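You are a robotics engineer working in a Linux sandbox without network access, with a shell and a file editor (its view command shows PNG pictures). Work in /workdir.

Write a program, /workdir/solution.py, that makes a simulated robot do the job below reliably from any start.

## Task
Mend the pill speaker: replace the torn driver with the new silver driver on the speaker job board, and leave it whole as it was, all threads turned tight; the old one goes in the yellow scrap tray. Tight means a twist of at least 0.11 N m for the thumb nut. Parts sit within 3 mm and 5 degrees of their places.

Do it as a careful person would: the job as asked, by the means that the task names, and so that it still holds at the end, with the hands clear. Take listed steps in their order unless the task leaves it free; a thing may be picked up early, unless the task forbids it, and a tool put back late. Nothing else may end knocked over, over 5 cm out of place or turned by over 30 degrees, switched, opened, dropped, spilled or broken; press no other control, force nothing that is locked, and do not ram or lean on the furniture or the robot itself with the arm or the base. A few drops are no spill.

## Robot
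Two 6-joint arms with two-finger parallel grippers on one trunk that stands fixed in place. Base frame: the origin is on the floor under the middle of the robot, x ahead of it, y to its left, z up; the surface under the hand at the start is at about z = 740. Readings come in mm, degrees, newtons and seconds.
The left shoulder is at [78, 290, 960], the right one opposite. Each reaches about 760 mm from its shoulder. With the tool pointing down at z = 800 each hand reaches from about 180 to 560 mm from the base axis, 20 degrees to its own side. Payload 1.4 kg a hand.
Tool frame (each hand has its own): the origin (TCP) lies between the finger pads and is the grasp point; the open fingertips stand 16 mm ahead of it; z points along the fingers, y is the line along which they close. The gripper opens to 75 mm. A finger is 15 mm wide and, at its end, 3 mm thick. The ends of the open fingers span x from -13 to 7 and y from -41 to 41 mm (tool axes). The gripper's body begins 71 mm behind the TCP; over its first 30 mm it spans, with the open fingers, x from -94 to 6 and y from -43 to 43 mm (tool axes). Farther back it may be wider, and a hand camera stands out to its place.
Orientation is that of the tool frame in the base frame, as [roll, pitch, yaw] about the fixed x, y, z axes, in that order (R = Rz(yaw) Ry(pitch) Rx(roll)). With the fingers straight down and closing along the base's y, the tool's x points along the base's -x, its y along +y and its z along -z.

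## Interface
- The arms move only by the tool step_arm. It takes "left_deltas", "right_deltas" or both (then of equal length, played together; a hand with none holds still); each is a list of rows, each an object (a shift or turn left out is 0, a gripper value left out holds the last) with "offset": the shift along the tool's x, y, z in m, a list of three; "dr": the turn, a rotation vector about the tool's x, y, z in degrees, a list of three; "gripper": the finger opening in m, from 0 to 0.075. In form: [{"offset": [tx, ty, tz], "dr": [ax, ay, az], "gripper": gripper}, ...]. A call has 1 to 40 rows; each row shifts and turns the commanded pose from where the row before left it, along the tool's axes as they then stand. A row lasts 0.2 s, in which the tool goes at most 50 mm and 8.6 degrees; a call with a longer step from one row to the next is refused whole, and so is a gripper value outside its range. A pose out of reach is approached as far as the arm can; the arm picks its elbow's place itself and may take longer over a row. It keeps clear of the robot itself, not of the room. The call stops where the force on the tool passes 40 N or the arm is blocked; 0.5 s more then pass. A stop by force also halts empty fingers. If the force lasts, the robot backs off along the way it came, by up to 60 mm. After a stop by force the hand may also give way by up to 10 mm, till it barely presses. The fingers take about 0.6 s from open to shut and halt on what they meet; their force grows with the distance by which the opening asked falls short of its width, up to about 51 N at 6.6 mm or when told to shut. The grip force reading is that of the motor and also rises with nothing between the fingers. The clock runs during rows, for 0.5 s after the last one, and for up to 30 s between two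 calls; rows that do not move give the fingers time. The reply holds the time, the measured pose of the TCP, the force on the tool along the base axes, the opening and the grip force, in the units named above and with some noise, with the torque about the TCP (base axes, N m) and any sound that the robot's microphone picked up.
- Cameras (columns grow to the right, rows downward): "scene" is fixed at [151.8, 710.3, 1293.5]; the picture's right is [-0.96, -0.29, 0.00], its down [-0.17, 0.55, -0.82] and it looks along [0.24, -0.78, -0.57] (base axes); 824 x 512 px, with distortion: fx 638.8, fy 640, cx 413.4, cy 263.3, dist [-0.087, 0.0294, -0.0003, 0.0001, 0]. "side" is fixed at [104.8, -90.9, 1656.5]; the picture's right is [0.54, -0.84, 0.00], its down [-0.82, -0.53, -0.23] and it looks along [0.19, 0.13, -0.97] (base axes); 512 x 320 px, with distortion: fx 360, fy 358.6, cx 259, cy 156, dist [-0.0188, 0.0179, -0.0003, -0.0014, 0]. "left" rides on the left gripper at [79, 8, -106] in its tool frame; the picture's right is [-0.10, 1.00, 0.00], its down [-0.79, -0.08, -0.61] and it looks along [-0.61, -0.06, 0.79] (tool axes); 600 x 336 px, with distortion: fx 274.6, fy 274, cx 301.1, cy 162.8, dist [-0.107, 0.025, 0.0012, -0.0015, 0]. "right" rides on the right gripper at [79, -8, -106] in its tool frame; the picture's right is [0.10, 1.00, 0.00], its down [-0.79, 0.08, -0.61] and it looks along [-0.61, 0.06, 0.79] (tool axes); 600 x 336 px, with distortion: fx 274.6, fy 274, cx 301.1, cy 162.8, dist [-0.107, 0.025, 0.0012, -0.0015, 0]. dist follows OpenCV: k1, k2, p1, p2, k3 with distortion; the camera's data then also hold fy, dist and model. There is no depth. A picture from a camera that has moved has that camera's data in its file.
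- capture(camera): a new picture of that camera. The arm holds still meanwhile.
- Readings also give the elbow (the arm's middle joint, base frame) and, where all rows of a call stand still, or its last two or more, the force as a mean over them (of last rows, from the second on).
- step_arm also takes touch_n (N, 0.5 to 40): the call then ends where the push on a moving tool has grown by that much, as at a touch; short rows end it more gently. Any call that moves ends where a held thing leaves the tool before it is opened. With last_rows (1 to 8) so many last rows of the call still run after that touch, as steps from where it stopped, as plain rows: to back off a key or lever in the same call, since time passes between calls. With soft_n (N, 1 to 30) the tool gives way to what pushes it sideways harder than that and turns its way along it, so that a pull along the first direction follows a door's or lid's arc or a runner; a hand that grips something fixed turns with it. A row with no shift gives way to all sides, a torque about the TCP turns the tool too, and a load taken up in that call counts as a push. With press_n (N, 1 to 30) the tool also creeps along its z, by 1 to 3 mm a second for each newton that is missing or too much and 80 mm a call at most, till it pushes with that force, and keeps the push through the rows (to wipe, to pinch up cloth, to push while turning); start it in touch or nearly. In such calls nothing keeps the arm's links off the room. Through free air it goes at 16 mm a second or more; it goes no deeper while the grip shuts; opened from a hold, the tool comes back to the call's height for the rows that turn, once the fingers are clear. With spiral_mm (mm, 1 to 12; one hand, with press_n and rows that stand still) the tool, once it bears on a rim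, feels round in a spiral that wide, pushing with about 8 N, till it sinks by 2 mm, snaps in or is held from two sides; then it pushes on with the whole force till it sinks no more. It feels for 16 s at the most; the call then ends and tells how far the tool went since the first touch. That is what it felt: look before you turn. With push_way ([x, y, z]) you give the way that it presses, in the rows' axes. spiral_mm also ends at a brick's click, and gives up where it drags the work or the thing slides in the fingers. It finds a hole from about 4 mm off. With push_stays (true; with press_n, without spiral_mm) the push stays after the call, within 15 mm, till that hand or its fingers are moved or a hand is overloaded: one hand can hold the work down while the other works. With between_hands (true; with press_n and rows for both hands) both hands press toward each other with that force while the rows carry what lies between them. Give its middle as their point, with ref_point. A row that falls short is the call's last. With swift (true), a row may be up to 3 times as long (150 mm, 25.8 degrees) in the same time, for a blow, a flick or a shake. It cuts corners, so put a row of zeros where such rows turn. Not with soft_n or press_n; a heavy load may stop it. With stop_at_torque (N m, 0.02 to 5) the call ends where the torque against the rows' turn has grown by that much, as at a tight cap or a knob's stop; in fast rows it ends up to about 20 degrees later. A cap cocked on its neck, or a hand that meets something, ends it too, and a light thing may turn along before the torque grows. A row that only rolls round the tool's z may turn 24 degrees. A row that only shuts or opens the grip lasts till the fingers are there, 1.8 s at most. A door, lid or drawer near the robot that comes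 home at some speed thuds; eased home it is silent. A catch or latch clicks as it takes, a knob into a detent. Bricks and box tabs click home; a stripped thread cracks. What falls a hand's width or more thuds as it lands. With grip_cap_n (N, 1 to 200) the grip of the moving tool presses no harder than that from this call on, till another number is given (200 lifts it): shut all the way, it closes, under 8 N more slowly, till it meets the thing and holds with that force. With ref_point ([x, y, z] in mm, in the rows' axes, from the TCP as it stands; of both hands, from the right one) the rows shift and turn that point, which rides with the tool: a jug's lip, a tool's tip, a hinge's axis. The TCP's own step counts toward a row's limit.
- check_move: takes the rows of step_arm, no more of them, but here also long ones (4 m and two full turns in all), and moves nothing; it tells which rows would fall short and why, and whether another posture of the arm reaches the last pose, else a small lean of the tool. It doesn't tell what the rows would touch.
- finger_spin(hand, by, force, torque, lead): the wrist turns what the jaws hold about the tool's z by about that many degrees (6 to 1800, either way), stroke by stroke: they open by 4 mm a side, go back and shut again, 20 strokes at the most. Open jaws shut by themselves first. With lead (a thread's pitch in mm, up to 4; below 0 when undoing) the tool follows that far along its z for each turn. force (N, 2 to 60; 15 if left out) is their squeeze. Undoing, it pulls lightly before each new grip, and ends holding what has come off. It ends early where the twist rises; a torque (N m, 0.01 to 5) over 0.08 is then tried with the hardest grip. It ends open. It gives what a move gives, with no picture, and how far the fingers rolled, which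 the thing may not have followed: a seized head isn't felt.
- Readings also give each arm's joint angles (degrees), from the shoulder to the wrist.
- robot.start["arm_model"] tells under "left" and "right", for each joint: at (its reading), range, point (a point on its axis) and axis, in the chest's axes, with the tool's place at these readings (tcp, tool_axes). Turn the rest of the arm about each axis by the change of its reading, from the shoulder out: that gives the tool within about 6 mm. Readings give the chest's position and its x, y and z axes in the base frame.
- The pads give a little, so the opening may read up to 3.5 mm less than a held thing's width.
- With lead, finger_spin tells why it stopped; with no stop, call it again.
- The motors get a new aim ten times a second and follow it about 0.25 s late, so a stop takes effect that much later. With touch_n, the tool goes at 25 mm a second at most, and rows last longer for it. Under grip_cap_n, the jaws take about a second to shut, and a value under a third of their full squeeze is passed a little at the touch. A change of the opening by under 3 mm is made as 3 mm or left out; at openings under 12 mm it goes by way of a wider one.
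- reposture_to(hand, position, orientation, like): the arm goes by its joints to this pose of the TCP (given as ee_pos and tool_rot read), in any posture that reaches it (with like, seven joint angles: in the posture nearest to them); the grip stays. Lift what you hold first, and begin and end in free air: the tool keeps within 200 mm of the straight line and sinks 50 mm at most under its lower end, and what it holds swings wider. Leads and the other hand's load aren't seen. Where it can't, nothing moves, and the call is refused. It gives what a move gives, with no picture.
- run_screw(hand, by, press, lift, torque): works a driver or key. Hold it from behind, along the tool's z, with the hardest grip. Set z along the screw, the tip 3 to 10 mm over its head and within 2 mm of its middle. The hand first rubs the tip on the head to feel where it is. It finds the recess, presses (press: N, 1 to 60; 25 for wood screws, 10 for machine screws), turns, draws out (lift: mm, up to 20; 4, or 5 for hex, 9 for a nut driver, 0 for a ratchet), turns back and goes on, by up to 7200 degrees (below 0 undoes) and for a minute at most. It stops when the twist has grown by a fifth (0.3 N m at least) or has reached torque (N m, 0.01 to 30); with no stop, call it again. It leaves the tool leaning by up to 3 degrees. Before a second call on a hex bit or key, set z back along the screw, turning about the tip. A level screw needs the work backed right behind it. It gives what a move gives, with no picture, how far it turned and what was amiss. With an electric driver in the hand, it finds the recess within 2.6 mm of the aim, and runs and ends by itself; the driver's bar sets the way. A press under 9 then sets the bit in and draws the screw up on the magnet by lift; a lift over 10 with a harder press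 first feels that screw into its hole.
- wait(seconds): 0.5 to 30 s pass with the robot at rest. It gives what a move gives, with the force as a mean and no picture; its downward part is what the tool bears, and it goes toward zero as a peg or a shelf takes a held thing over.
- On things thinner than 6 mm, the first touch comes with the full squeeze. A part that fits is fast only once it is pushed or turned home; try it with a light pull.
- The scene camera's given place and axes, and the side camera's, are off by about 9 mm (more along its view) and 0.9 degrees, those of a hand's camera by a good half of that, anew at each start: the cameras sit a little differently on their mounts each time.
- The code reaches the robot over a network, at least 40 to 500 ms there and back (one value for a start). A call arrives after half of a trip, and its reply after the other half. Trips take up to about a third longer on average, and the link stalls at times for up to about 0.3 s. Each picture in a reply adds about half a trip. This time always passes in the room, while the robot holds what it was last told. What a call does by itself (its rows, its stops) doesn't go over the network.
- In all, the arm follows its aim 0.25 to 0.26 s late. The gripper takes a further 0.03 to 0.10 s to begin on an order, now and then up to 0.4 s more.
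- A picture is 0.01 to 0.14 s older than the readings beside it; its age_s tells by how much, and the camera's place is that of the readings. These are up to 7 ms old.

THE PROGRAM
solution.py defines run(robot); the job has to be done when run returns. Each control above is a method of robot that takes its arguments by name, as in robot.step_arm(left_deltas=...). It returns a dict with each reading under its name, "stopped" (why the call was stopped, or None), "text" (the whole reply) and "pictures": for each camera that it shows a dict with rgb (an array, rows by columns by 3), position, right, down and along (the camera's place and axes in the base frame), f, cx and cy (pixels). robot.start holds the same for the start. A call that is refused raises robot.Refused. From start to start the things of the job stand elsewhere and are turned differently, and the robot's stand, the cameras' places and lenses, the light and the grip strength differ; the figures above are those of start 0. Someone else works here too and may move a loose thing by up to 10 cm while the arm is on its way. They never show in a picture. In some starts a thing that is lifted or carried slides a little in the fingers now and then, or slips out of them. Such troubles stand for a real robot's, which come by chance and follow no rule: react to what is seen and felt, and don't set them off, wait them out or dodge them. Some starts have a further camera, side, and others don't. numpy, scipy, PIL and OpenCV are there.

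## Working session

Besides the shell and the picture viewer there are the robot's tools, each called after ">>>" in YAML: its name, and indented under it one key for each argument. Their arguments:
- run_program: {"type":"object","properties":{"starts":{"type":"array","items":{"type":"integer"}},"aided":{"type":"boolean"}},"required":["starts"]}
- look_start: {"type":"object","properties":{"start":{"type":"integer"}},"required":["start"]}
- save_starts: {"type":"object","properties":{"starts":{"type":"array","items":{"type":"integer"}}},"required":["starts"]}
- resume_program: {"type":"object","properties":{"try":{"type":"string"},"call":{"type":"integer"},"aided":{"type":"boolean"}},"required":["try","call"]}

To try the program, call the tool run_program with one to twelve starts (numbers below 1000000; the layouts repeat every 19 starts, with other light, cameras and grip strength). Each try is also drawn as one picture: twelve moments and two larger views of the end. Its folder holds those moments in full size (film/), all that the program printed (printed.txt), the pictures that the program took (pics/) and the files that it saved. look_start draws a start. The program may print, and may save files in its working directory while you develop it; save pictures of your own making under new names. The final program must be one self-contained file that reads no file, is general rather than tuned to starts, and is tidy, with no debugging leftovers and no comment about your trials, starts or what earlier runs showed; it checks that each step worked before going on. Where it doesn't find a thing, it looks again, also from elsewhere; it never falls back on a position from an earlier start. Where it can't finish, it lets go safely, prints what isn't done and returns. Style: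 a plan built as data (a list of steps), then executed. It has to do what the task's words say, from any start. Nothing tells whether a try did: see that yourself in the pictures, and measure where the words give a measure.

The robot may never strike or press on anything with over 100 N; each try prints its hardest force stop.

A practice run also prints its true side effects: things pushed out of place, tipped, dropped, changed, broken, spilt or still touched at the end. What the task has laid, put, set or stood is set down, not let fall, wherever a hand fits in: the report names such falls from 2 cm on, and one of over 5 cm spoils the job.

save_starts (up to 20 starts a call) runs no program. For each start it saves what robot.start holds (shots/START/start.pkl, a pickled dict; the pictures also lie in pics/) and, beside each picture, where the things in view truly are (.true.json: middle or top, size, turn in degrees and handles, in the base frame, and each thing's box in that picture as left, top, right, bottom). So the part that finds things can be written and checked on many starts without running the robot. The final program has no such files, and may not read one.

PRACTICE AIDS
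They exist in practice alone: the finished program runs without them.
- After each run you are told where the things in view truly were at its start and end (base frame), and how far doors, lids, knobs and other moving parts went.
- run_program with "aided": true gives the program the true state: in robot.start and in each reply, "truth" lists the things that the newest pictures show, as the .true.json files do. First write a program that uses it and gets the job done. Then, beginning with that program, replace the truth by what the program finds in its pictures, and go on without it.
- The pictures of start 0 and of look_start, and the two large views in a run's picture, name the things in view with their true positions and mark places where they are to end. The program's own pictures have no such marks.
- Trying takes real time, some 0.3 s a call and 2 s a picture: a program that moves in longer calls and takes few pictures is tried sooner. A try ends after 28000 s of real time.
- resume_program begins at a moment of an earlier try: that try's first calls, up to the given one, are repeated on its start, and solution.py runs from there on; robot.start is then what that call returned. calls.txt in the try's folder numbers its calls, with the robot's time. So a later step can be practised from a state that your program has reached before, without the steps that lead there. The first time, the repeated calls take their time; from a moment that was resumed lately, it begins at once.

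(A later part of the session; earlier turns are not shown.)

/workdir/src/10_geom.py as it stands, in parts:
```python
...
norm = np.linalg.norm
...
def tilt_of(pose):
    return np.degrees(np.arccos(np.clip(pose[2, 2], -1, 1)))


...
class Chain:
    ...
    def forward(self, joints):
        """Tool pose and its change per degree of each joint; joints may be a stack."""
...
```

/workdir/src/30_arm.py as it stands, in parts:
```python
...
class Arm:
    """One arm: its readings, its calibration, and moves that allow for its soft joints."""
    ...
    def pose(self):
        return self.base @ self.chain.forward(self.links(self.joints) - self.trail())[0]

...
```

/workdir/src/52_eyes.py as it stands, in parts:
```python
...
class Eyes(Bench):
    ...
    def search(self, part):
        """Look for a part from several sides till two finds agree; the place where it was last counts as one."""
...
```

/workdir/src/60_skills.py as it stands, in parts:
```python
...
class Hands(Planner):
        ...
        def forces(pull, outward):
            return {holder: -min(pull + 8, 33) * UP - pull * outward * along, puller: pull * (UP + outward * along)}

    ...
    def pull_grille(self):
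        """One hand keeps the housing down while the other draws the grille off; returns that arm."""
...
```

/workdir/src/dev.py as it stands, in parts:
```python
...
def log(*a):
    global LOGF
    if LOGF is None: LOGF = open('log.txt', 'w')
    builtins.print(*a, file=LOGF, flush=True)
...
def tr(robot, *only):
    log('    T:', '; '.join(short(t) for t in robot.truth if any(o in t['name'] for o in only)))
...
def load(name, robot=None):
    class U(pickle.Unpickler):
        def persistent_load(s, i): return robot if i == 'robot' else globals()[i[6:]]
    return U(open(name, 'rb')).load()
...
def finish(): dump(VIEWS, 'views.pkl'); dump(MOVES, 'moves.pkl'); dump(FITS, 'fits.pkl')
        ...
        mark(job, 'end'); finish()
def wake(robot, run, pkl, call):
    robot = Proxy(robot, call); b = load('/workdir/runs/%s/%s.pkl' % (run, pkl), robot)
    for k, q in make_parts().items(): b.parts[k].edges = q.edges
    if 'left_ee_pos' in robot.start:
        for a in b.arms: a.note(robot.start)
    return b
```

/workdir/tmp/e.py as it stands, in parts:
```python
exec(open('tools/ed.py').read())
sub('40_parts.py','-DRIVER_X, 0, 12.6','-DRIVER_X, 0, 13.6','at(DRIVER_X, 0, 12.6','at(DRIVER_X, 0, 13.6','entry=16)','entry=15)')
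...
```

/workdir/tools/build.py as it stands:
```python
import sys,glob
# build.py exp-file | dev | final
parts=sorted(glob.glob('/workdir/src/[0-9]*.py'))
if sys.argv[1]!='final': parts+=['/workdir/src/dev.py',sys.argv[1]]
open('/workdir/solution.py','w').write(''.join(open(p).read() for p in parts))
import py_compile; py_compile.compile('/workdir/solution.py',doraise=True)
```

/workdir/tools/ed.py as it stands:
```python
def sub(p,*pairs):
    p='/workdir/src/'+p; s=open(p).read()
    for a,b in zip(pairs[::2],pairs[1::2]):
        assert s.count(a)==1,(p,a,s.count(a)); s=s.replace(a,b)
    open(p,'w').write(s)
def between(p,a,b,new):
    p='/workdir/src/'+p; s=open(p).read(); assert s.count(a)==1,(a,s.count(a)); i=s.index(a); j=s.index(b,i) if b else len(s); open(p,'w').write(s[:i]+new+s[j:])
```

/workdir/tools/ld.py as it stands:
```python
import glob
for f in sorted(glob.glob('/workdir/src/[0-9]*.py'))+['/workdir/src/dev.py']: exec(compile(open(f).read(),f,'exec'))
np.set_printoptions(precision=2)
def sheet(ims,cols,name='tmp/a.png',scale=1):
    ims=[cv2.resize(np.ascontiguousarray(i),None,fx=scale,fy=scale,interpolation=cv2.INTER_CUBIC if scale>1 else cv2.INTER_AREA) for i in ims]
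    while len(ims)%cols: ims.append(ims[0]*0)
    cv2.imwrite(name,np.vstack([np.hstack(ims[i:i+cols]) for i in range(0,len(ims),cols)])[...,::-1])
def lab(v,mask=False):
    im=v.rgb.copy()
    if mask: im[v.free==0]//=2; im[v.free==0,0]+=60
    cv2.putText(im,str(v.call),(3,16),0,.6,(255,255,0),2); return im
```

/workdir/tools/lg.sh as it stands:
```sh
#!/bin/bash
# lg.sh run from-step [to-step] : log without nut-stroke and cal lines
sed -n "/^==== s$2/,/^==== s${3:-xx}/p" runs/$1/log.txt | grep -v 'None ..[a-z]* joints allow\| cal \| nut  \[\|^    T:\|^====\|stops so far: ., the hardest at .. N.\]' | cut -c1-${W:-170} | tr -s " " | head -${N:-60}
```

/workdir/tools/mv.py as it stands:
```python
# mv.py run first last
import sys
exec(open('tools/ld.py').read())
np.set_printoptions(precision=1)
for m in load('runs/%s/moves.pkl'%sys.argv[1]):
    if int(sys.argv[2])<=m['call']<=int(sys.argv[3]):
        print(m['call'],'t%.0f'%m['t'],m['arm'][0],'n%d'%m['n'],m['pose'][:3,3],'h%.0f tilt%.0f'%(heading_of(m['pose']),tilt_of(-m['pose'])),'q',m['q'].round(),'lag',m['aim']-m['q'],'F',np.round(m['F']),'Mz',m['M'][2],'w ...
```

View /workdir/runs/045_start1/film.png

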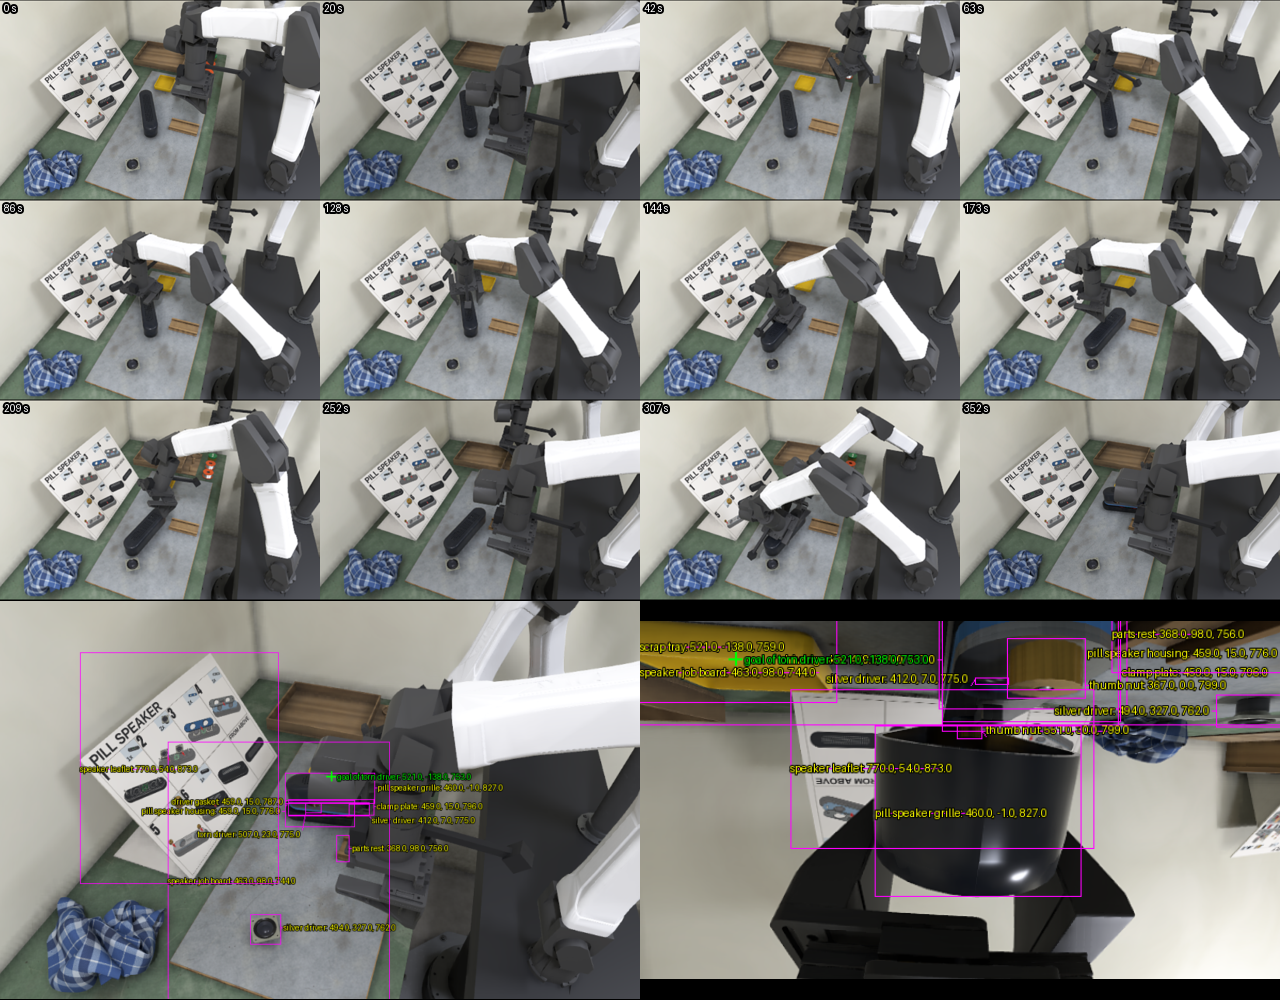

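```bash
cd /workdir && grep -h "==== s04" runs/045_start*/log.txt; tail -3 runs/045_start1/calls.txt; sed -n 124,128p runs/045_start1/calls.txt | cut -c1-150; cat exp/e26.py; for s in 6 7 8 9 12; do echo == $s; N=14 W=150 tools/lg.sh 045_start$s 04 05 | grep -v "reallot\|cpu\|^#"; done
```

```text
==== s04 call 126 t 259 cpu 41
==== s04 call 134 t 332 cpu 41
==== s04 call 126 t 232 cpu 34
==== s04 call 136 t 305 cpu 66
==== s04 call 125 t 290 cpu 38
==== s04 call 119 t 244 cpu 56
==== s04 call 134 t 262 cpu 47
==== s04 call 134 t 266 cpu 40
162 348.0 s step_arm
163 351.2 s step_arm
164 352.2 s reposture_to
124 255.0 s capture
125 258.8 s step_arm
126 259.0 s capture
127 275.2 s step_arm
128 278.5 s step_arm
def run(robot):
    b = wake(robot, '042_start7', 's04', 136); robot = b.robot
    for a in b.arms: a.load = np.zeros(3)
    push = b.push_both
    def pb(joints, forces):
        pop = push(joints, forces)
        log(*[x for a in b.arms for x in (a.side[0], forces[a], a.pose[:3, 3])]); robot.capture(camera='scene'); tr(robot, 'housing', 'grille')
        return pop
    b.push_both = pb
    try:
        b.take_out(b.grille); print('done')
    except Trouble as e: print(e)
    del b.push_both; finish()
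== 6
 pull_grille c125 t290
 c128 l speaker [484.4 201.6 749. ] 74.8 d [-0.8 -0.1 0. 0.1 0.2 -0.1] ag 0.00
 ! 138 check_move None ['every row is in reach']
 ! 142 step_arm None ['heard: pop']
 put c148 t358 right [427.5 2.5 749. ] 15
 c150 r grille (held) NONE
 c156 r grille [432.7 8.8 749.2] 14.9 d [-1.3 -1.7 0.2 0.1 -0.2 0.2] ag 0.00
== 7
 pull_grille c119 t244
 c122 l speaker [376.2 89.5 749.1] 85.4 d [0.5 1.1 0.1 0.1 0.3 0.1] ag 0.00
 ! 134 check_move None ['every row is in reach']
 ! 139 step_arm None ['heard: pop']
 put c145 t330 left [373.5 272.5 749. ] -150
 c147 l grille (held) NONE
 c153 l grille [372.4 275. 750.5] -149.3 d [0.5 0.9 1.5 0.2 0.1 0.6] ag 0.00
== 8
 pull_grille c134 t262
 c136 r speaker [365.4 -92.4 748.8] 89.5 d [-0.9 0.2 -0.2 -0.2 -0. 0.1] ag 0.00
 ! 145 check_move None ['every row is in reach']
 ! 150 step_arm stopped in row 6 (left hand): the arm was blocked; the commanded pose is now the measured one ['heard: pop', 'stopped in row 6 (left
 TROUBLE the arms stopped in row 6 (left hand): the arm was blocked @ take_out:1863/pull_grille:1678/draw_apart:1655/push_both:969
 regroup c150 t301
 search c156 t309 speaker
 c159 r speaker [365.6 -97.7 750.5] 88.8 d [ 0.2 -5.3 1.5 0.8 -0.2 -0.7] ag 0.00
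 search c159 t319 new driver
== 9
 pull_grille c134 t266
 c137 l speaker [336.2 133.5 748.7] 87.9 d [ 0.9 1.1 -0.3 0. 0.2 0.1] ag 0.00
 ! 147 check_move None ['every row is in reach']
 ! 149 step_arm None ['heard: pop']
 put c155 t322 left [ 330.7 -115.8 749. ] 44
 c157 l grille (held) NONE
 c163 l grille [ 329.5 -112.8 751.2] 44.5 d [ 2.1 0.9 2.2 -0.5 0.1 0.6] ag 0.00
== 12
 pull_grille c126 t232
 c129 l speaker [416. 224.2 748.8] 92.4 d [-0.5 0.8 -0.2 0. 0.2 0. ] ag 0.00
 ! 138 check_move None ['left hand would fall short: row 4 (row 4: the arm would meet the other arm; short by 11.0 mm and 2.0 degrees; another postu
 ! 139 check_move None ['every row is in reach']
 ! 143 step_arm None ['heard: pop']
 put c149 t286 right [520.7 89.4 749. ] 92
 c151 r grille (held) NONE
 c157 r grille [517.6 87.4 749.7] 92.6 d [-0.5 0. 0.7 0. 0.1 0.3] ag 0.00
```

```bash
cd /workdir && python - <<'E'
exec(open('tools/ed.py').read())
sub('src/dev.py', "def wake(robot, run, pkl, call):", '''def wake_any(robot, pattern, pkl):
    import glob, re
    found = []
    for f in glob.glob('/workdir/runs/%s/log.txt' % pattern):
        m = re.search(r'==== %s call (\\d+) t (\\d+)' % pkl, open(f).read())
        if m:
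            run = f.split('/')[-2]; b = load('/workdir/runs/%s/%s.pkl' % (run, pkl), None)
            d = abs(float(m[2]) - robot.start.get('time', float(m[2])))
            for side, p in robot.start['pictures'].items():
                if side in ('left', 'right'):
                    a = getattr(b, side); d += norm((a.chain.forward(a.joints)[0] @ a.given_mount)[:3, 3] - p['position'])
            found.append((d, run, int(m[1])))
    d, run, call = min(found); print('woke', run, call, round(d, 1))
    return wake(robot, run, pkl, call)
def wake(robot, run, pkl, call):''')
E
cat > exp/e27.py <<'E'
def run(robot):
    b = wake_any(robot, '045*', 's04'); robot = b.robot
    def show(what):
        rep = robot.capture(camera='scene'); robot.calls += 0
        log(what, *[x for a in b.arms for x in (a.side[0], a.pose[:3, 3], 'lean %.1f' % tilt_of(-a.pose))]); tr(robot, 'housing', 'grille')
    push = b.push_both
    def pb(joints, forces):
        pop = push(joints, forces)
        if pop or b.popped: b.popped = True; show('push %s' % [f for f in forces.values()])
        return pop
    b.push_both = pb; b.popped = False
    mv = Arm.move
    def move(self, *a, **k):
        try: mv(self, *a, **k)
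        finally:
            if b.popped: show('move ' + self.side)
    Arm.move = move
    try:
        b.pull_grille(); print('done')
    except Trouble as e: print(e)
    del b.push_both; finish()
E
python tools/build.py exp/e27.py
```

```text
Traceback (most recent call last):
  File "<stdin>", line 2, in <module>
  File "<string>", line 2, in sub
FileNotFoundError: [Errno 2] No such file or directory: '/workdir/src/src/dev.py'
```

>>> resume_program:
  try: "045_start1"
  call: 126
  aided: true

```text
start 1: the program crashed; ended at 259 s after 0 calls; force stops 0; side effects: none; picture: runs/046_start1/film.png
truly, at the start (base frame, mm): pill speaker housing middle [526.0, 89.0, 776.0], turned -63.0 degrees; silver driver middle [494.0, 327.0, 762.0], turned -148.0 degrees; pill speaker grille middle [526.0, 89.0, 790.0], turned -63.0 degrees; yellow scrap tray top [521.0, -138.0, 753.0], turned 90.0 degrees; parts rest middle [368.0, 98.0, 756.0], turned -90.0 degrees; solder reel middle [331.0, -290.0, 754.0], turned -85.0 degrees; speaker job board middle [463.0, 98.0, 744.0], turned -90.0 degrees; scrap tray middle [521.0, -138.0, 759.0], turned -90.0 degrees; solder reel middle [331.0, -376.0, 754.0], turned -94.0 degrees; flux tin middle [331.0, -460.0, 755.0], turned -90.0 degrees; wooden caddy middle [571.0, -380.0, 762.0], turned -90.0 degrees
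truly, at the end (base frame, mm): pill speaker housing middle [499.0, 181.0, 776.0], turned -106.0 degrees; silver driver middle [494.0, 327.0, 762.0], turned -148.0 degrees; pill speaker grille middle [499.0, 181.0, 790.0], turned -106.0 degrees; yellow scrap tray top [521.0, -138.0, 753.0], turned 90.0 degrees; parts rest middle [368.0, 98.0, 756.0], turned -90.0 degrees; speaker job board middle [463.0, 98.0, 744.0], turned -90.0 degrees; scrap tray middle [521.0, -138.0, 759.0], turned -90.0 degrees; solder reel middle [331.0, -290.0, 754.0], turned -85.0 degrees; solder reel middle [331.0, -376.0, 754.0], turned -94.0 degrees
Traceback (most recent call last):
  File "solution.py", line 2139, in run
    b = wake_any(robot, '045*', 's04'); robot = b.robot
        ^^^^^^^^
NameError: name 'wake_any' is not defined
```

>>> resume_program:
  try: "045_start13"
  call: 136
  aided: true

```text
start 13: the program crashed; ended at 306 s after 0 calls; force stops 0; side effects: none; picture: runs/047_start13/film.png
truly, at the start (base frame, mm): pill speaker housing middle [408.0, 75.0, 776.0], turned -95.0 degrees; silver driver middle [417.0, 285.0, 762.0], turned 111.0 degrees; pill speaker grille middle [408.0, 75.0, 790.0], turned -95.0 degrees; yellow scrap tray top [287.0, -31.0, 753.0], turned -94.0 degrees; scrap tray middle [287.0, -31.0, 759.0], turned 86.0 degrees; speaker job board middle [309.0, 88.0, 744.0], turned -91.0 degrees; parts rest middle [214.0, 90.0, 756.0], turned -91.0 degrees; solder reel middle [181.0, -290.0, 754.0], turned -85.0 degrees; speaker leaflet middle [628.0, 60.0, 873.0], turned -90.0 degrees; solder reel middle [181.0, -376.0, 754.0], turned -94.0 degrees; wooden caddy middle [421.0, -380.0, 762.0], turned -90.0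 degrees; flux tin middle [181.0, -460.0, 755.0], turned -90.0 degrees
truly, at the end (base frame, mm): pill speaker housing middle [402.0, 74.0, 776.0], turned -106.0 degrees; silver driver middle [417.0, 285.0, 762.0], turned 111.0 degrees; pill speaker grille middle [402.0, 74.0, 790.0], turned -106.0 degrees; yellow scrap tray top [287.0, -31.0, 753.0], turned -94.0 degrees; scrap tray middle [287.0, -31.0, 759.0], turned 86.0 degrees; speaker job board middle [309.0, 88.0, 744.0], turned -91.0 degrees; parts rest middle [214.0, 90.0, 756.0], turned -91.0 degrees; solder reel middle [181.0, -290.0, 754.0], turned -85.0 degrees; speaker leaflet middle [628.0, 60.0, 873.0], turned -90.0 degrees; blue cloth middle [597.0, 434.0, 762.0], its own corners [[616.0, 372.0, 741.0], [536.0, 342.0, 758.0], [568.0, 497.0, 741.0], [738.0, 389.0, 760.0]], 19% lying open; solder reel middle [181.0, -376.0, 754.0], turned -94.0 degrees; wooden caddy middle [421.0, -380.0, 762.0], turned -90.0 degrees
Traceback (most recent call last):
  File "solution.py", line 2139, in run
    b = wake_any(robot, '045*', 's04'); robot = b.robot
        ^^^^^^^^
NameError: name 'wake_any' is not defined
```

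```bash
cd /workdir && cat tools/ed.py && python - <<'E'
exec(open('tools/ed.py').read())
sub('dev.py', "def wake(robot, run, pkl, call):", '''def wake_any(robot, pattern, pkl):
    import glob, re
    found = []
    for f in glob.glob('/workdir/runs/%s/log.txt' % pattern):
        m = re.search(r'==== %s call (\\d+) t (\\d+)' % pkl, open(f).read())
        if m:
            run = f.split('/')[-2]; b = load('/workdir/runs/%s/%s.pkl' % (run, pkl), None)
            d = abs(float(m[2]) - robot.start.get('time', float(m[2])))
            for side, p in robot.start['pictures'].items():
                if side in ('left', 'right'):
                    a = getattr(b, side); d += norm((a.chain.forward(a.joints)[0] @ a.given_mount)[:3, 3] - p['position'])
            found.append((d, run, int(m[1])))
    d, run, call = min(found); print('woke', run, call, round(d, 1))
    return wake(robot, run, pkl, call)
def wake(robot, run, pkl, call):''')
E
python tools/build.py exp/e27.py && grep -c "def wake_any" solution.py
```

```text
def sub(p,*pairs):
    p='/workdir/src/'+p; s=open(p).read()
    for a,b in zip(pairs[::2],pairs[1::2]):
        assert s.count(a)==1,(p,a,s.count(a)); s=s.replace(a,b)
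    open(p,'w').write(s)
def between(p,a,b,new):
    p='/workdir/src/'+p; s=open(p).read(); assert s.count(a)==1,(a,s.count(a)); i=s.index(a); j=s.index(b,i) if b else len(s); open(p,'w').write(s[:i]+new+s[j:])
1
```

>>> resume_program:
  try: "045_start1"
  call: 126
  aided: true

```text
start 1: the program ran to its end; ended at 323 s after 32 calls; force stops 0; side effects: pill grille is still touched; picture: runs/048_start1/film.png
truly, at the start (base frame, mm): pill speaker housing middle [526.0, 89.0, 776.0], turned -63.0 degrees; silver driver middle [494.0, 327.0, 762.0], turned -148.0 degrees; pill speaker grille middle [526.0, 89.0, 790.0], turned -63.0 degrees; yellow scrap tray top [521.0, -138.0, 753.0], turned 90.0 degrees; parts rest middle [368.0, 98.0, 756.0], turned -90.0 degrees; solder reel middle [331.0, -290.0, 754.0], turned -85.0 degrees; speaker job board middle [463.0, 98.0, 744.0], turned -90.0 degrees; scrap tray middle [521.0, -138.0, 759.0], turned -90.0 degrees; solder reel middle [331.0, -376.0, 754.0], turned -94.0 degrees; flux tin middle [331.0, -460.0, 755.0], turned -90.0 degrees; wooden caddy middle [571.0, -380.0, 762.0], turned -90.0 degrees
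truly, at the end (base frame, mm): pill speaker housing middle [499.0, 180.0, 776.0], turned -105.0 degrees; silver driver middle [494.0, 327.0, 762.0], turned -148.0 degrees; silver driver middle [486.0, 134.0, 775.0], turned -105.0 degrees; driver gasket middle [499.0, 180.0, 787.0], turned -105.0 degrees; clamp plate middle [499.0, 180.0, 796.0], turned -105.0 degrees; thumb nut middle [523.0, 270.0, 799.0], turned -105.0 degrees; thumb nut middle [475.0, 90.0, 799.0], turned -105.0 degrees; pill speaker grille middle [500.0, 183.0, 833.0], turned -105.0 degrees; torn driver middle [511.0, 227.0, 775.0], turned -105.0 degrees; yellow scrap tray top [521.0, -138.0, 753.0], turned 90.0 degrees; speaker job board middle [463.0, 98.0, 744.0], turned -90.0 degrees; parts rest middle [368.0, 98.0, 756.0], turned -90.0 degrees; speaker leaflet middle [770.0, 54.0, 873.0], turned -91.0 degrees; scrap tray middle [521.0, -138.0, 759.0], turned -90.0 degrees; blue cloth middle [747.0, 434.0, 762.0], its own corners [[766.0, 372.0, 741.0], [686.0, 342.0, 758.0], [718.0, 497.0, 741.0], [888.0, 389.0, 760.0]], 19% lying open
woke 045_start1 126 0.3
done
```

>>> resume_program:
  try: "045_start13"
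  call: 136
  aided: true

```text
start 13: the program ran to its end; ended at 373 s after 34 calls; force stops 0; side effects: pill grille is still touched; picture: runs/049_start13/film.png
truly, at the start (base frame, mm): pill speaker housing middle [408.0, 75.0, 776.0], turned -95.0 degrees; silver driver middle [417.0, 285.0, 762.0], turned 111.0 degrees; pill speaker grille middle [408.0, 75.0, 790.0], turned -95.0 degrees; yellow scrap tray top [287.0, -31.0, 753.0], turned -94.0 degrees; scrap tray middle [287.0, -31.0, 759.0], turned 86.0 degrees; speaker job board middle [309.0, 88.0, 744.0], turned -91.0 degrees; parts rest middle [214.0, 90.0, 756.0], turned -91.0 degrees; solder reel middle [181.0, -290.0, 754.0], turned -85.0 degrees; speaker leaflet middle [628.0, 60.0, 873.0], turned -90.0 degrees; solder reel middle [181.0, -376.0, 754.0], turned -94.0 degrees; wooden caddy middle [421.0, -380.0, 762.0], turned -90.0 degrees; flux tin middle [181.0, -460.0, 755.0], turned -90.0 degrees
truly, at the end (base frame, mm): pill speaker housing middle [402.0, 74.0, 776.0], turned -106.0 degrees; silver driver middle [417.0, 285.0, 762.0], turned 111.0 degrees; silver driver middle [389.0, 27.0, 775.0], turned -106.0 degrees; driver gasket middle [402.0, 74.0, 787.0], turned -106.0 degrees; clamp plate middle [402.0, 74.0, 796.0], turned -106.0 degrees; thumb nut middle [427.0, 163.0, 799.0], turned -106.0 degrees; thumb nut middle [377.0, -16.0, 799.0], turned -106.0 degrees; pill speaker grille middle [404.0, 72.0, 840.0], turned -106.0 degrees; torn driver middle [415.0, 120.0, 775.0], turned -106.0 degrees; yellow scrap tray top [287.0, -31.0, 753.0], turned -94.0 degrees; speaker job board middle [309.0, 88.0, 744.0], turned -91.0 degrees; speaker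 leaflet middle [628.0, 60.0, 873.0], turned -90.0 degrees; scrap tray middle [287.0, -31.0, 759.0], turned 86.0 degrees; parts rest middle [214.0, 90.0, 756.0], turned -91.0 degrees; solder reel middle [181.0, -290.0, 754.0], turned -85.0 degrees; solder reel middle [181.0, -376.0, 754.0], turned -94.0 degrees
woke 045_start13 136 0.6
done
```

```bash
cd /workdir; for r in runs/048* runs/049*; do echo $r; cut -c1-200 $r/log.txt | tr -s ' ' | head -40; done
```

```text
runs/048_start1
 pull_grille c126 t259
 c129 l speaker [499.1 182.2 748.9] 74.5 d [ 0. -0.5 -0.1 0.1 -0.1 0.3] ag 0.00
 ! 140 check_move None ['every row is in reach']
 ! 146 step_arm None ['heard: pop']
push [array([ 0.2, 0.9, -31. ]), array([-0.2, -0.9, 23. ])] l [503.8 223.9 756.7] lean 30.0 r [496.6 158.9 842.7] lean 54.3
 T: housing [499.0, 181.0, 777.0] -105.0 0; grille [502.0, 192.0, 817.0] -105.0 16
push [array([0., 0., 0.]), array([0., 0., 3.])] l [507.9 221.8 766.2] lean 30.4 r [494.3 156.9 836.3] lean 53.5
 T: housing [499.0, 181.0, 777.0] -105.0 0; grille [502.0, 192.0, 817.0] -105.0 16
move left l [520.5 255.5 833.5] lean 29.9 r [495.1 157.4 836.4] lean 53.4
 T: housing [499.0, 181.0, 776.0] -105.0 0; grille [503.0, 192.0, 818.0] -105.0 16
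move left l [269.8 321.9 960.7] lean 0.2 r [495.6 157.4 836.7] lean 53.4
 T: housing [499.0, 181.0, 776.0] -105.0 0; grille [504.0, 192.0, 818.0] -105.0 16
move right l [269.6 321.9 960.6] lean 0.2 r [494.5 158.5 835.8] lean 53.3
 T: housing [499.0, 181.0, 776.0] -105.0 0; grille [504.0, 192.0, 818.0] -105.0 16
move right l [269.4 322. 960.6] lean 0.1 r [491.5 150.2 855.5] lean 50.5
 T: housing [499.0, 180.0, 776.0] -105.0 0; grille [500.0, 183.0, 833.0] -105.0 19
runs/049_start13
 pull_grille c136 t305
 c139 l speaker [401.1 73.5 748.8] 73.6 d [ 0.1 0.2 -0.2 -0.1 0.1 -0. ] ag 0.00
 ! 150 check_move None ['left hand would fall short: row 4 (row 4: the arm would meet the other arm; short by 35.0 mm and 6.0 degrees; another posture of the arm reaches the last pose)', 'right hand
 ! 151 check_move None ['every row is in reach']
 ! 158 step_arm None ['heard: pop']
push [array([ -1.2, -4. , -33. ]), array([ 1.2, 4. , 26. ])] l [414.6 112.1 803.3] lean 49.3 r [381.4 31.3 754.9] lean 28.0
 T: housing [402.0, 74.0, 776.0] -106.0 0; grille [402.0, 74.0, 792.0] -106.0 1
push [array([0., 0., 0.]), array([0., 0., 3.])] l [412.6 113.2 803.3] lean 48.9 r [390.1 38.7 767.9] lean 30.3
 T: housing [402.0, 74.0, 776.0] -106.0 0; grille [402.0, 74.0, 795.0] -106.0 1
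move right l [412.8 111.5 804.3] lean 49.4 r [382. 3.1 832.8] lean 30.1
 T: housing [402.0, 74.0, 776.0] -106.0 0; grille [402.0, 72.0, 796.0] -106.0 1
move right l [413.1 111.7 805.1] lean 49.4 r [ 270.3 -320.4 960.3] lean 0.5
 T: housing [402.0, 74.0, 776.0] -106.0 0; grille [403.0, 72.0, 797.0] -106.0 1
move left l [414.1 111.3 819.9] lean 49.5 r [ 270.5 -320.7 960.1] lean 0.5
 T: housing [402.0, 74.0, 776.0] -106.0 0; grille [404.0, 72.0, 811.0] -106.0 1
move left l [414.1 111.4 848.9] lean 49.5 r [ 270.7 -320.8 960.3] lean 0.5
 T: housing [402.0, 74.0, 776.0] -106.0 0; grille [404.0, 72.0, 840.0] -106.0 1
```

```bash
cd /workdir
grep -n "TROUBLE\|^# " runs/045_start6/log.txt | cut -c1-200 | tail -22; N=60 W=160 tools/lg.sh 045_start6 11 14
```

```text
2:# find where the cameras sit on the hands
4:# find the speaker
17:# find the board, the tray and the new driver
19:# bring the speaker within reach of both arms
46:# pull the grille off
58:# unscrew the first thumb nut
73:   TROUBLE the left arm fell short of its rows  @ take_out:1865/unscrew:1785/swing_back:1752/stroke:1729/send:2060/send:662
100:# unscrew the second thumb nut
126:# take the clamp plate out
137:# take the gasket out
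148:# see which driver is torn
151:# put the torn driver into the scrap tray
170:# put the new driver in
184:# put the gasket back
196:   TROUBLE the gasket doesn't sit right  @ _run_code:88/<module>:75/put_in:1892/fit:1636
229:# put the clamp plate back
252:   TROUBLE the plate doesn't sit right  @ _run_code:88/<module>:75/put_in:1892/fit:1636
297:# screw the second thumb nut tight
325:# screw the first thumb nut tight
351:# press the grille on
368:# stand the speaker where it was
375:# take the hands clear
# put the new driver in
 reallot c358 t876
 -> 14.939971229444879 cpu 0.8
 fit c358 t876 new driver
 pick c358 t876 new driver left ease 4
 c361 l new driver [418.2 237. 749.5] 104.6 d [ 1.5 -0.6 0.1 0.1 0. 0.2] ag 0.81
 c366 l new driver (held) [418.1 237.1 749.5] 104.7 d [-0.1 0.2 0.3 0.1 -0.2 0.1] ag 0.81
 insert c367 t901 left [47.8 0. 13.6] 0
 c369 l new driver (held) [437.1 273.2 826.4] 75.8 d [ 0. 0.2 -0.2 0.1 0.1 0.1] ag 0.86
 c369 l speaker [481.6 203.6 748.3] 75.8 d [-1. 0.5 -0.7 -0.1 0. -0.4] ag 0.85
 c375 l new driver (held) [494.1 250.8 781.2] 76.0 d [ 0.1 0.4 -0.2 0.6 -0.1 0.2] ag 0.78
 c381 l new driver [492.8 249.3 762.7] 75.3 d [-0.5 -0.7 0.9 0.6 -0.1 -0.4] ag 0.90
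# put the gasket back
 reallot c381 t928
 -> 20 cpu 0.0
 fit c381 t928 gasket
 pick c381 t928 gasket left ease 20
 c383 l gasket [488.2 394.1 749.3] 29.9 d [-0.2 0.1 0.2 -0.2 0.3 -0.1] ag 0.88
 c388 l gasket (held) [487.9 394. 749.6] 29.6 d [-0.4 -0.2 0.2 0.3 0.1 -0.2] ag 0.85
 insert c389 t945 left [ 0. 0. 35.7] 0
 c391 l gasket (held) [423.1 227.5 819.8] 75.6 d [0.1 0. 0.2 0.3 0.5 0.1] ag 0.75
 c391 l speaker [481.3 202.7 747.7] 76.4 d [-0.3 -0.9 -1.3 -0.2 0.1 0.6] ag 0.69
 c397 l gasket (held) [481.6 201.8 805.6] 76.3 d [-0.3 -0.7 -0.5 0.3 0. -0.1] ag 0.79
 c403 l gasket [481.4 202.3 787. ] 76.1 d [ 0. -0.6 3.6 -1. -1.8 -0.3] ag 0.89
 TROUBLE the gasket doesn't sit right @ _run_code:88/<module>:75/put_in:1892/fit:1636
 regroup c403 t974
 c403 reset left lag [ 0.2 -1.1 -0.3 0.3 0.3 0.1]
 c405 reset right lag [-0. -0.2 0.1 0.2 0.4 0.3]
 search c406 t979 speaker
 -> False cpu 6.9 [481.3 202.7 747.7] 76
 search c429 t1040 grille
 c432 l grille [430.3 7. 749.4] 15.1 d [-1.2 -1.9 0.4 -0.3 0.2 -0.2] ag 0.00
 -> True cpu 0.2 [430.3 7. 749.4] 15
 search c432 t1048 first nut
 -> True cpu 0.1 [407.5 427.5 748.9] 0
 search c434 t1053 second nut
 -> True cpu 0.1 [546.3 349. 748.8] 0
 search c436 t1056 plate
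 -> True cpu 2.0 [334.7 346.1 748.5] 90
 search c438 t1060 gasket
 -> True cpu 2.1 [479.7 199.2 785.2] 76
 search c440 t1065 torn driver
 -> True cpu 0.5 [519.5 -93.6 750. ] 120
 survey c443 t1074
 reallot c465 t1114
 -> 20 cpu 0.0
 fit c465 t1114 gasket
 pick c465 t1114 gasket left ease 20
 c468 l gasket [481.2 202.9 785.9] 76.4 d [ 1.5 3.7 0.6 -0.3 0.1 -0. ] ag 0.73
 c473 l gasket (held) [481.8 203.1 786.4] 76.1 d [-0.3 0.3 0.3 -0.9 0.4 -0.4] ag 0.76
 insert c474 t1137 left [ 0. 0. 35.7] 0
 c476 l gasket (held) [423.8 224.2 823. ] 76.2 d [ 0.4 0.2 -0.1 0.2 0.6 0.1] ag 0.66
 c476 l speaker [481.2 202.6 748. ] 76.4 d [-0.1 -0.2 -1. -0.2 0.1 0. ] ag 0.82
 c482 l gasket (held) [480.6 201.9 806.6] 76.2 d [-0.2 -0.6 -0.3 0.1 0.3 0. ] ag 0.81
 c488 l gasket [481.9 203. 786. ] 76.4 d [ 0.6 0.3 2.3 -0.1 -1.2 -0.1] ag 0.89
# put the clamp plate back
 reallot c488 t1165
 -> 20 cpu 0.0
 fit c488 t1165 plate
 pick c488 t1165 plate left ease 20
```

```bash
cd /workdir; N=100 W=160 tools/lg.sh 045_start6 13 14 | grep -v "search\| -> \|reset\|reallot"; grep "T:" runs/045_start6/log.txt | sed -n '8,16p' | cut -c1-330; python tools/mv.py 045_start6 395 403 | cut -c1-220 | tr -s ' '
```

```text
# put the clamp plate back
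 fit c488 t1165 plate
 pick c488 t1165 plate left ease 20
 c490 l plate [335.1 346.6 748.7] 89.8 d [ 0.3 0.5 0.3 0. -0.2 0.2] ag 0.74
 c495 l plate (held) [335.4 346.1 748.4] 90.0 d [ 0.5 -0. -0.3 0.4 -0.3 0.3] ag 0.72
 insert c496 t1183 left [ 0. 0. 40.7] 0
 c500 l plate (held) [538. 187.5 825.3] 76.0 d [-0.1 -0.4 0. -0. -0.5 0.1] ag 0.78
 c500 l speaker [481.5 198.3 751.1] 75.7 d [ 0.2 -4.3 2.1 0.6 -0.2 -0.7] ag 0.74
 c504 l plate (held) [481.8 198. 810.9] 75.6 d [-0. 0.3 0.2 -0.1 0.1 -0.1] ag 0.81
 c506 wiggle 0.0 dz 0.2
 c507 wiggle 1.2 dz -0.1
 c508 wiggle 2.2 dz 0.3
 c509 wiggle 3.2 dz -0.3
 c512 l plate (held) [515. 187.5 830.5] 75.2 d [-0. -0.2 0.1 -0.2 0. 0. ] ag 0.76
 c512 l speaker [480.3 200.7 749.4] 75.6 d [-1.2 2.4 0.4 -0.3 0. -0.1] ag 0.65
 c517 l plate (held) [481.1 200.8 808.7] 75.5 d [ 0. 0.2 0.1 -0.1 0.1 -0.1] ag 0.80
 c519 wiggle 0.0 dz 0.1
 c520 wiggle 1.2 dz -0.1
 c521 wiggle 2.2 dz -8.0
 c526 l plate [483.7 199.8 789.6] 76.0 d [ 3.4 -1.1 -0.5 0. -1.1 0.4] ag 0.71
 TROUBLE the plate doesn't sit right @ _run_code:88/<module>:75/put_in:1892/fit:1636
 regroup c526 t1269
 c555 l grille [430.8 7.8 749.7] 15.2 d [ 0.5 0.8 0.7 -0.5 0.3 0.1] ag 0.00
 survey c564 t1359
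 fit c586 t1400 plate
 pick c586 t1400 plate left ease 20
 c589 l plate [483. 200.4 787.7] 75.0 d [ 0.4 -1.1 0.1 0.1 -0.1 -0.2] ag 0.48
 c594 l plate (held) NONE [483.6 202.8 787.7] 75.0 d [-0.1 1.8 0.1 0.1 -0. 0. ] ag 0.36
 insert c595 t1421 left [ 0. 0. 40.7] 0
 c597 l plate (held) [539. 185.2 837.2] 75.7 d [2.5 0.8 2.5 0.8 2.9 0.3] ag 0.50
 c597 l speaker [484. 197.2 750.1] 75.3 d [ 3.7 -3.5 1.1 0.1 -0.1 -0.3] ag 0.77
 c601 l plate (held) [482.2 196.2 807.7] 76.0 d [-1.5 -0.9 -1.4 2.6 5.7 0.6] ag 0.79
 c603 wiggle 0.0 dz 0.1
 c604 wiggle 1.2 dz -0.2
 c605 wiggle 2.2 dz -0.1
 c606 wiggle 3.2 dz 0.1
 c609 l plate (held) [522.6 187.4 832.6] 75.0 d [ 0.2 -0.5 0.4 -0.4 -1.6 -0.6] ag 0.73
 c609 l speaker [484.9 201. 749.1] 75.7 d [ 0.8 3.8 0.1 -0.2 -0. 0.4] ag 0.70
 c615 l plate (held) [485.3 201.1 808.8] 75.5 d [-0.1 0.3 0.1 -0.1 -0. -0.1] ag 0.79
 c617 wiggle 0.0 dz 0.5
 c618 wiggle 1.2 dz 0.8
 c619 wiggle 2.2 dz -0.4
 c620 wiggle 3.2 dz -0.2
 c623 l plate (held) [524.7 190.5 831.5] 75.3 d [ 0.3 0.4 -0.2 0.7 -1. -0.2] ag 0.69
 c623 l speaker [485.2 201.5 749.2] 75.9 d [ 0.4 0.5 0.2 -0.2 0. 0.2] ag 0.70
 c631 l plate (held) [486. 201.5 808.3] 76.1 d [-0.2 -0.2 0. 0.2 -0.1 0.2] ag 0.79
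 c637 l plate [484.9 201.4 789.4] 76.0 d [-0.3 -0.3 -0.5 -0.1 -0.9 0.1] ag 0.77
    T: housing [481.0, 203.0, 776.0] -104.0 0; silv [417.0, 238.0, 762.0] -165.0 0; silv [470.0, 156.0, 775.0] -104.0 0; gasket [487.0, 393.0, 751.0] -150.0 0; plate [334.0, 345.0, 755.0] -90.0 0; nut [407.0, 426.0, 754.0] -6.0 0; nut [546.0, 348.0, 754.0] 16.0 0; grille [431.0, 9.0, 768.0] -165.0 0; torn [493.0, 249.0, 775.0] -
    T: housing [481.0, 203.0, 776.0] -104.0 0; silv [417.0, 238.0, 762.0] -165.0 0; silv [470.0, 156.0, 775.0] -104.0 0; gasket [487.0, 393.0, 751.0] -150.0 0; plate [334.0, 345.0, 755.0] -90.0 0; nut [407.0, 426.0, 754.0] -6.0 0; nut [546.0, 348.0, 754.0] 16.0 0; grille [431.0, 9.0, 768.0] -165.0 0; torn [344.0, -113.0, 762.0] 
    T: housing [481.0, 203.0, 776.0] -104.0 0; silv [417.0, 238.0, 762.0] -165.0 0; gasket [487.0, 393.0, 751.0] -150.0 0; grille [431.0, 9.0, 768.0] -165.0 0; torn [517.0, -93.0, 766.0] -60.0 0
    T: housing [481.0, 203.0, 776.0] -104.0 0; silv [492.0, 250.0, 775.0] 165.0 0; silv [470.0, 156.0, 775.0] -104.0 0; gasket [487.0, 393.0, 751.0] -150.0 0; plate [334.0, 345.0, 755.0] -90.0 0; nut [546.0, 348.0, 754.0] 16.0 0; grille [431.0, 9.0, 768.0] -165.0 0; torn [517.0, -93.0, 766.0] -60.0 0
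    T: housing [481.0, 203.0, 776.0] -104.0 0; silv [492.0, 250.0, 775.0] 165.0 0; silv [470.0, 156.0, 775.0] -104.0 0; gasket [480.0, 202.0, 789.0] -104.0 1; plate [334.0, 345.0, 755.0] -90.0 0; nut [546.0, 348.0, 754.0] 16.0 0; grille [431.0, 9.0, 768.0] -165.0 0; torn [517.0, -93.0, 766.0] -60.0 0
    T: housing [483.0, 202.0, 776.0] -104.0 0; silv [495.0, 249.0, 775.0] 166.0 0; silv [471.0, 156.0, 775.0] -103.0 0; gasket [483.0, 203.0, 787.0] -104.0 0; plate [484.0, 202.0, 796.0] -104.0 0; nut [546.0, 348.0, 754.0] 16.0 0; grille [431.0, 9.0, 768.0] -165.0 0; torn [517.0, -93.0, 766.0] -60.0 0
    T: housing [482.0, 201.0, 776.0] -105.0 0; silv [495.0, 247.0, 775.0] 166.0 0; silv [471.0, 154.0, 775.0] -104.0 0; gasket [483.0, 201.0, 787.0] -105.0 0; plate [483.0, 201.0, 796.0] -105.0 0; nut [459.0, 111.0, 799.0] 2.0 0; grille [431.0, 9.0, 768.0] -165.0 0; torn [518.0, -93.0, 766.0] -60.0 0
    T: housing [482.0, 204.0, 776.0] -105.0 0; silv [495.0, 251.0, 775.0] 166.0 0; silv [470.0, 158.0, 775.0] -104.0 0; gasket [483.0, 205.0, 787.0] -105.0 0; plate [483.0, 205.0, 796.0] -105.0 0; nut [506.0, 294.0, 799.0] 83.0 0; nut [458.0, 114.0, 799.0] 2.0 0; grille [431.0, 10.0, 768.0] -165.0 0; torn [518.0, -93.0, 766.0] -
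    T: housing [483.0, 205.0, 776.0] -105.0 0; silv [496.0, 252.0, 775.0] 166.0 0; silv [471.0, 159.0, 775.0] -104.0 0; gasket [484.0, 206.0, 787.0] -105.0 0; plate [484.0, 206.0, 796.0] -105.0 0; grille [483.0, 205.0, 790.0] -105.0 0; torn [518.0, -93.0, 766.0] -60.0 0
395 t961 l n7 [481.8 203.2 821.6] h77 tilt1 q [ 7. 44. 81. 56. 89. 82.] lag [ 0.4 0.8 1.4 -0.8 0.5 0.8] F [0. 1. 2.] Mz -0.09 w 49.1 insert/approach 
396 t963 l n7 [481.8 203.1 820.8] h77 tilt1 q [ 7. 44. 81. 57. 89. 82.] lag [ 0.4 0.6 1.7 -1.1 0.8 0.8] F [-1. 1. 3.] Mz -0.06 w 49.1 insert/approach 
398 t968 l n9 [481.5 203. 801.3] h77 tilt1 q [ 7. 46. 82. 53. 89. 82.] lag [ 0.4 1.2 2. -2. 0.8 0.8] F [0. 0. 6.] Mz 0.0 w 49.1 insert/onward 
399 t969 l n3 [481.1 203.2 800.9] h77 tilt0 q [ 7. 46. 82. 53. 89. 82.] lag [-0.4 2.3 2.2 -1.9 0.5 -0.8] F [ 0. -1. 9.] Mz 0.1 w 49.1 fit 
400 t971 l n5 [481.3 202.8 801.5] h77 tilt1 q [ 7. 46. 82. 53. 88. 82.] lag [-0.1 -0.4 0.4 -0.5 0.1 -0. ] F [-5. 1. -0.] Mz -0.02 w 60.3 fit/let_go 
401 t973 l n4 [482. 203.1 817. ] h77 tilt1 q [ 7. 44. 81. 56. 88. 82.] lag [-0.1 -1.8 -0.6 0.8 0.1 -0. ] F [-1. 0. -3.] Mz 0.0 w 60.3 fit/let_go 
402 t974 l n2 [483.5 202. 846.6] h77 tilt1 q [ 7. 42. 78. 61. 88. 82.] lag [ 0.1 -1.4 -0.3 0.6 0.1 0. ] F [ 0. 0. -2.] Mz -0.01 w 72.2 fit/let_go 
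```

```bash
cd /workdir && python tools/mv.py 045_start6 495 512 | cut -c1-200 | tr -s ' '; python tools/fs.py 045_start6 2 1.3 500 512 597 609; cat tools/fs.py | head -20
```

```text
496 t1183 l n6 [334.2 345.3 783. ] h-0 tilt1 q [ -8. 28. 119. 35. 90. -10.] lag [ 0.1 -1.4 -0.9 0.7 0.3 0.6] F [ 0. 0. -4.] Mz -0.06 w 31.5 fetch/pick 
497 t1187 l n17 [532.7 186.3 847.6] h-14 tilt4 q [13. 71. 22. 84. 88. -3.] lag [-0. 1.6 -5.5 3.3 -0.4 0.6] F [ 4. -0. -1.] Mz -0.06 w 31.5 travel/cross 
499 t1190 l n4 [535.2 188.5 845. ] h-14 tilt4 q [13. 74. 17. 86. 89. -3.] lag [-0.5 2.3 -2.5 1.1 0.4 -0.5] F [-0. -1. 1.] Mz 0.06 w 31.5 travel/cross/followed 
501 t1194 l n5 [479. 200.3 840.7] h-14 tilt1 q [14. 54. 57. 71. 90. -3.] lag [ 0.3 -1.6 -0.5 0.2 0.4 0.7] F [ 3. 1. -2.] Mz -0.04 w 31.5 insert 
502 t1197 l n7 [481.2 199.7 830.5] h-14 tilt1 q [13. 55. 58. 69. 89. -3.] lag [ 0.4 1. 0.6 -0.3 0.8 0.8] F [-2. 0. 1.] Mz -0.07 w 31.5 insert/approach 
503 t1200 l n7 [480.2 198.4 831.3] h-14 tilt1 q [14. 55. 58. 69. 90. -3.] lag [ 0.4 1.1 0.7 -0.4 0.6 0.7] F [-0. -0. 2.] Mz -0.09 w 31.5 insert/approach 
505 t1204 l n8 [480. 198.3 822.6] h-14 tilt1 q [14. 55. 59. 68. 90. -3.] lag [ 0.3 2. 2.1 -2.7 0.5 0.7] F [ 7. -1. 11.] Mz -0.03 w 31.5 insert/onward 
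506 t1205 l n2 [479.7 198.1 822.8] h-14 tilt1 q [13. 55. 59. 68. 90. -3.] lag [-0.3 2.2 -0.9 -0.1 -0.7 0.7] F [-7. 1. 4.] Mz -0.07 w 31.5 wiggle/wiggle 
507 t1212 l n26 [480.3 198.1 822.7] h-14 tilt1 q [13. 56. 58. 68. 90. -3.] lag [-0.3 2. -0.6 -0.5 -0.7 -0.8] F [-7. 2. 3.] Mz 0.06 w 31.5 wiggle/wiggle 
508 t1218 l n26 [481.2 197.5 823. ] h-14 tilt1 q [13. 56. 57. 69. 90. -2.] lag [-0.3 1.8 -0.3 -0.8 -0.7 -1. ] F [-6. -0. 3.] Mz 0.12 w 31.5 wiggle/wiggle 
509 t1227 l n38 [481.1 197.1 822.7] h-14 tilt1 q [13. 56. 57. 69. 89. -2.] lag [-0.3 2.1 -0.9 -0.4 -0.5 -1.3] F [-10. 1. 2.] Mz 0.18 w 31.5 wiggle/wiggle 
510 t1229 l n5 [480.9 197.7 835.6] h-14 tilt1 q [13. 56. 56. 71. 89. -2.] lag [-0.2 -1.7 -1.7 1.2 -0.4 -0.5] F [ 0. 0. -4.] Mz 0.09 w 31.5 insert 
511 t1231 l n7 [513.4 188.1 849.3] h-15 tilt1 q [14. 69. 26. 86. 90. -3.] lag [ 0.1 0.1 -2.7 1.8 0.3 -0.5] F [-4. 0. -2.] Mz 0.07 w 31.5 travel/cross 
# fs.py run cols scale calls... : pictures with fit (magenta)
import sys
exec(open('tools/ld.py').read())
vs={v.call:v for v in views(sys.argv[1])}; F=load('runs/%s/fits.pkl'%sys.argv[1]); ims=[]
k=float(sys.argv[3])
for c in map(int,sys.argv[4:]):
    v=vs[c]; im=cv2.resize(lab(v),None,fx=k,fy=k,interpolation=cv2.INTER_CUBIC)
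    for f in F:
        if f['call']==c:
            v.free=np.unpackbits(f['free'])[:336*600].reshape(336,600)
            if f['pose'] is None: drawn(v,f['guess'],f['edges'],im,k,(255,255,0))
            else: drawn(v,f['pose'],f['edges'],im,k)
    ims.append(im)
sheet(ims,int(sys.argv[2]))
```

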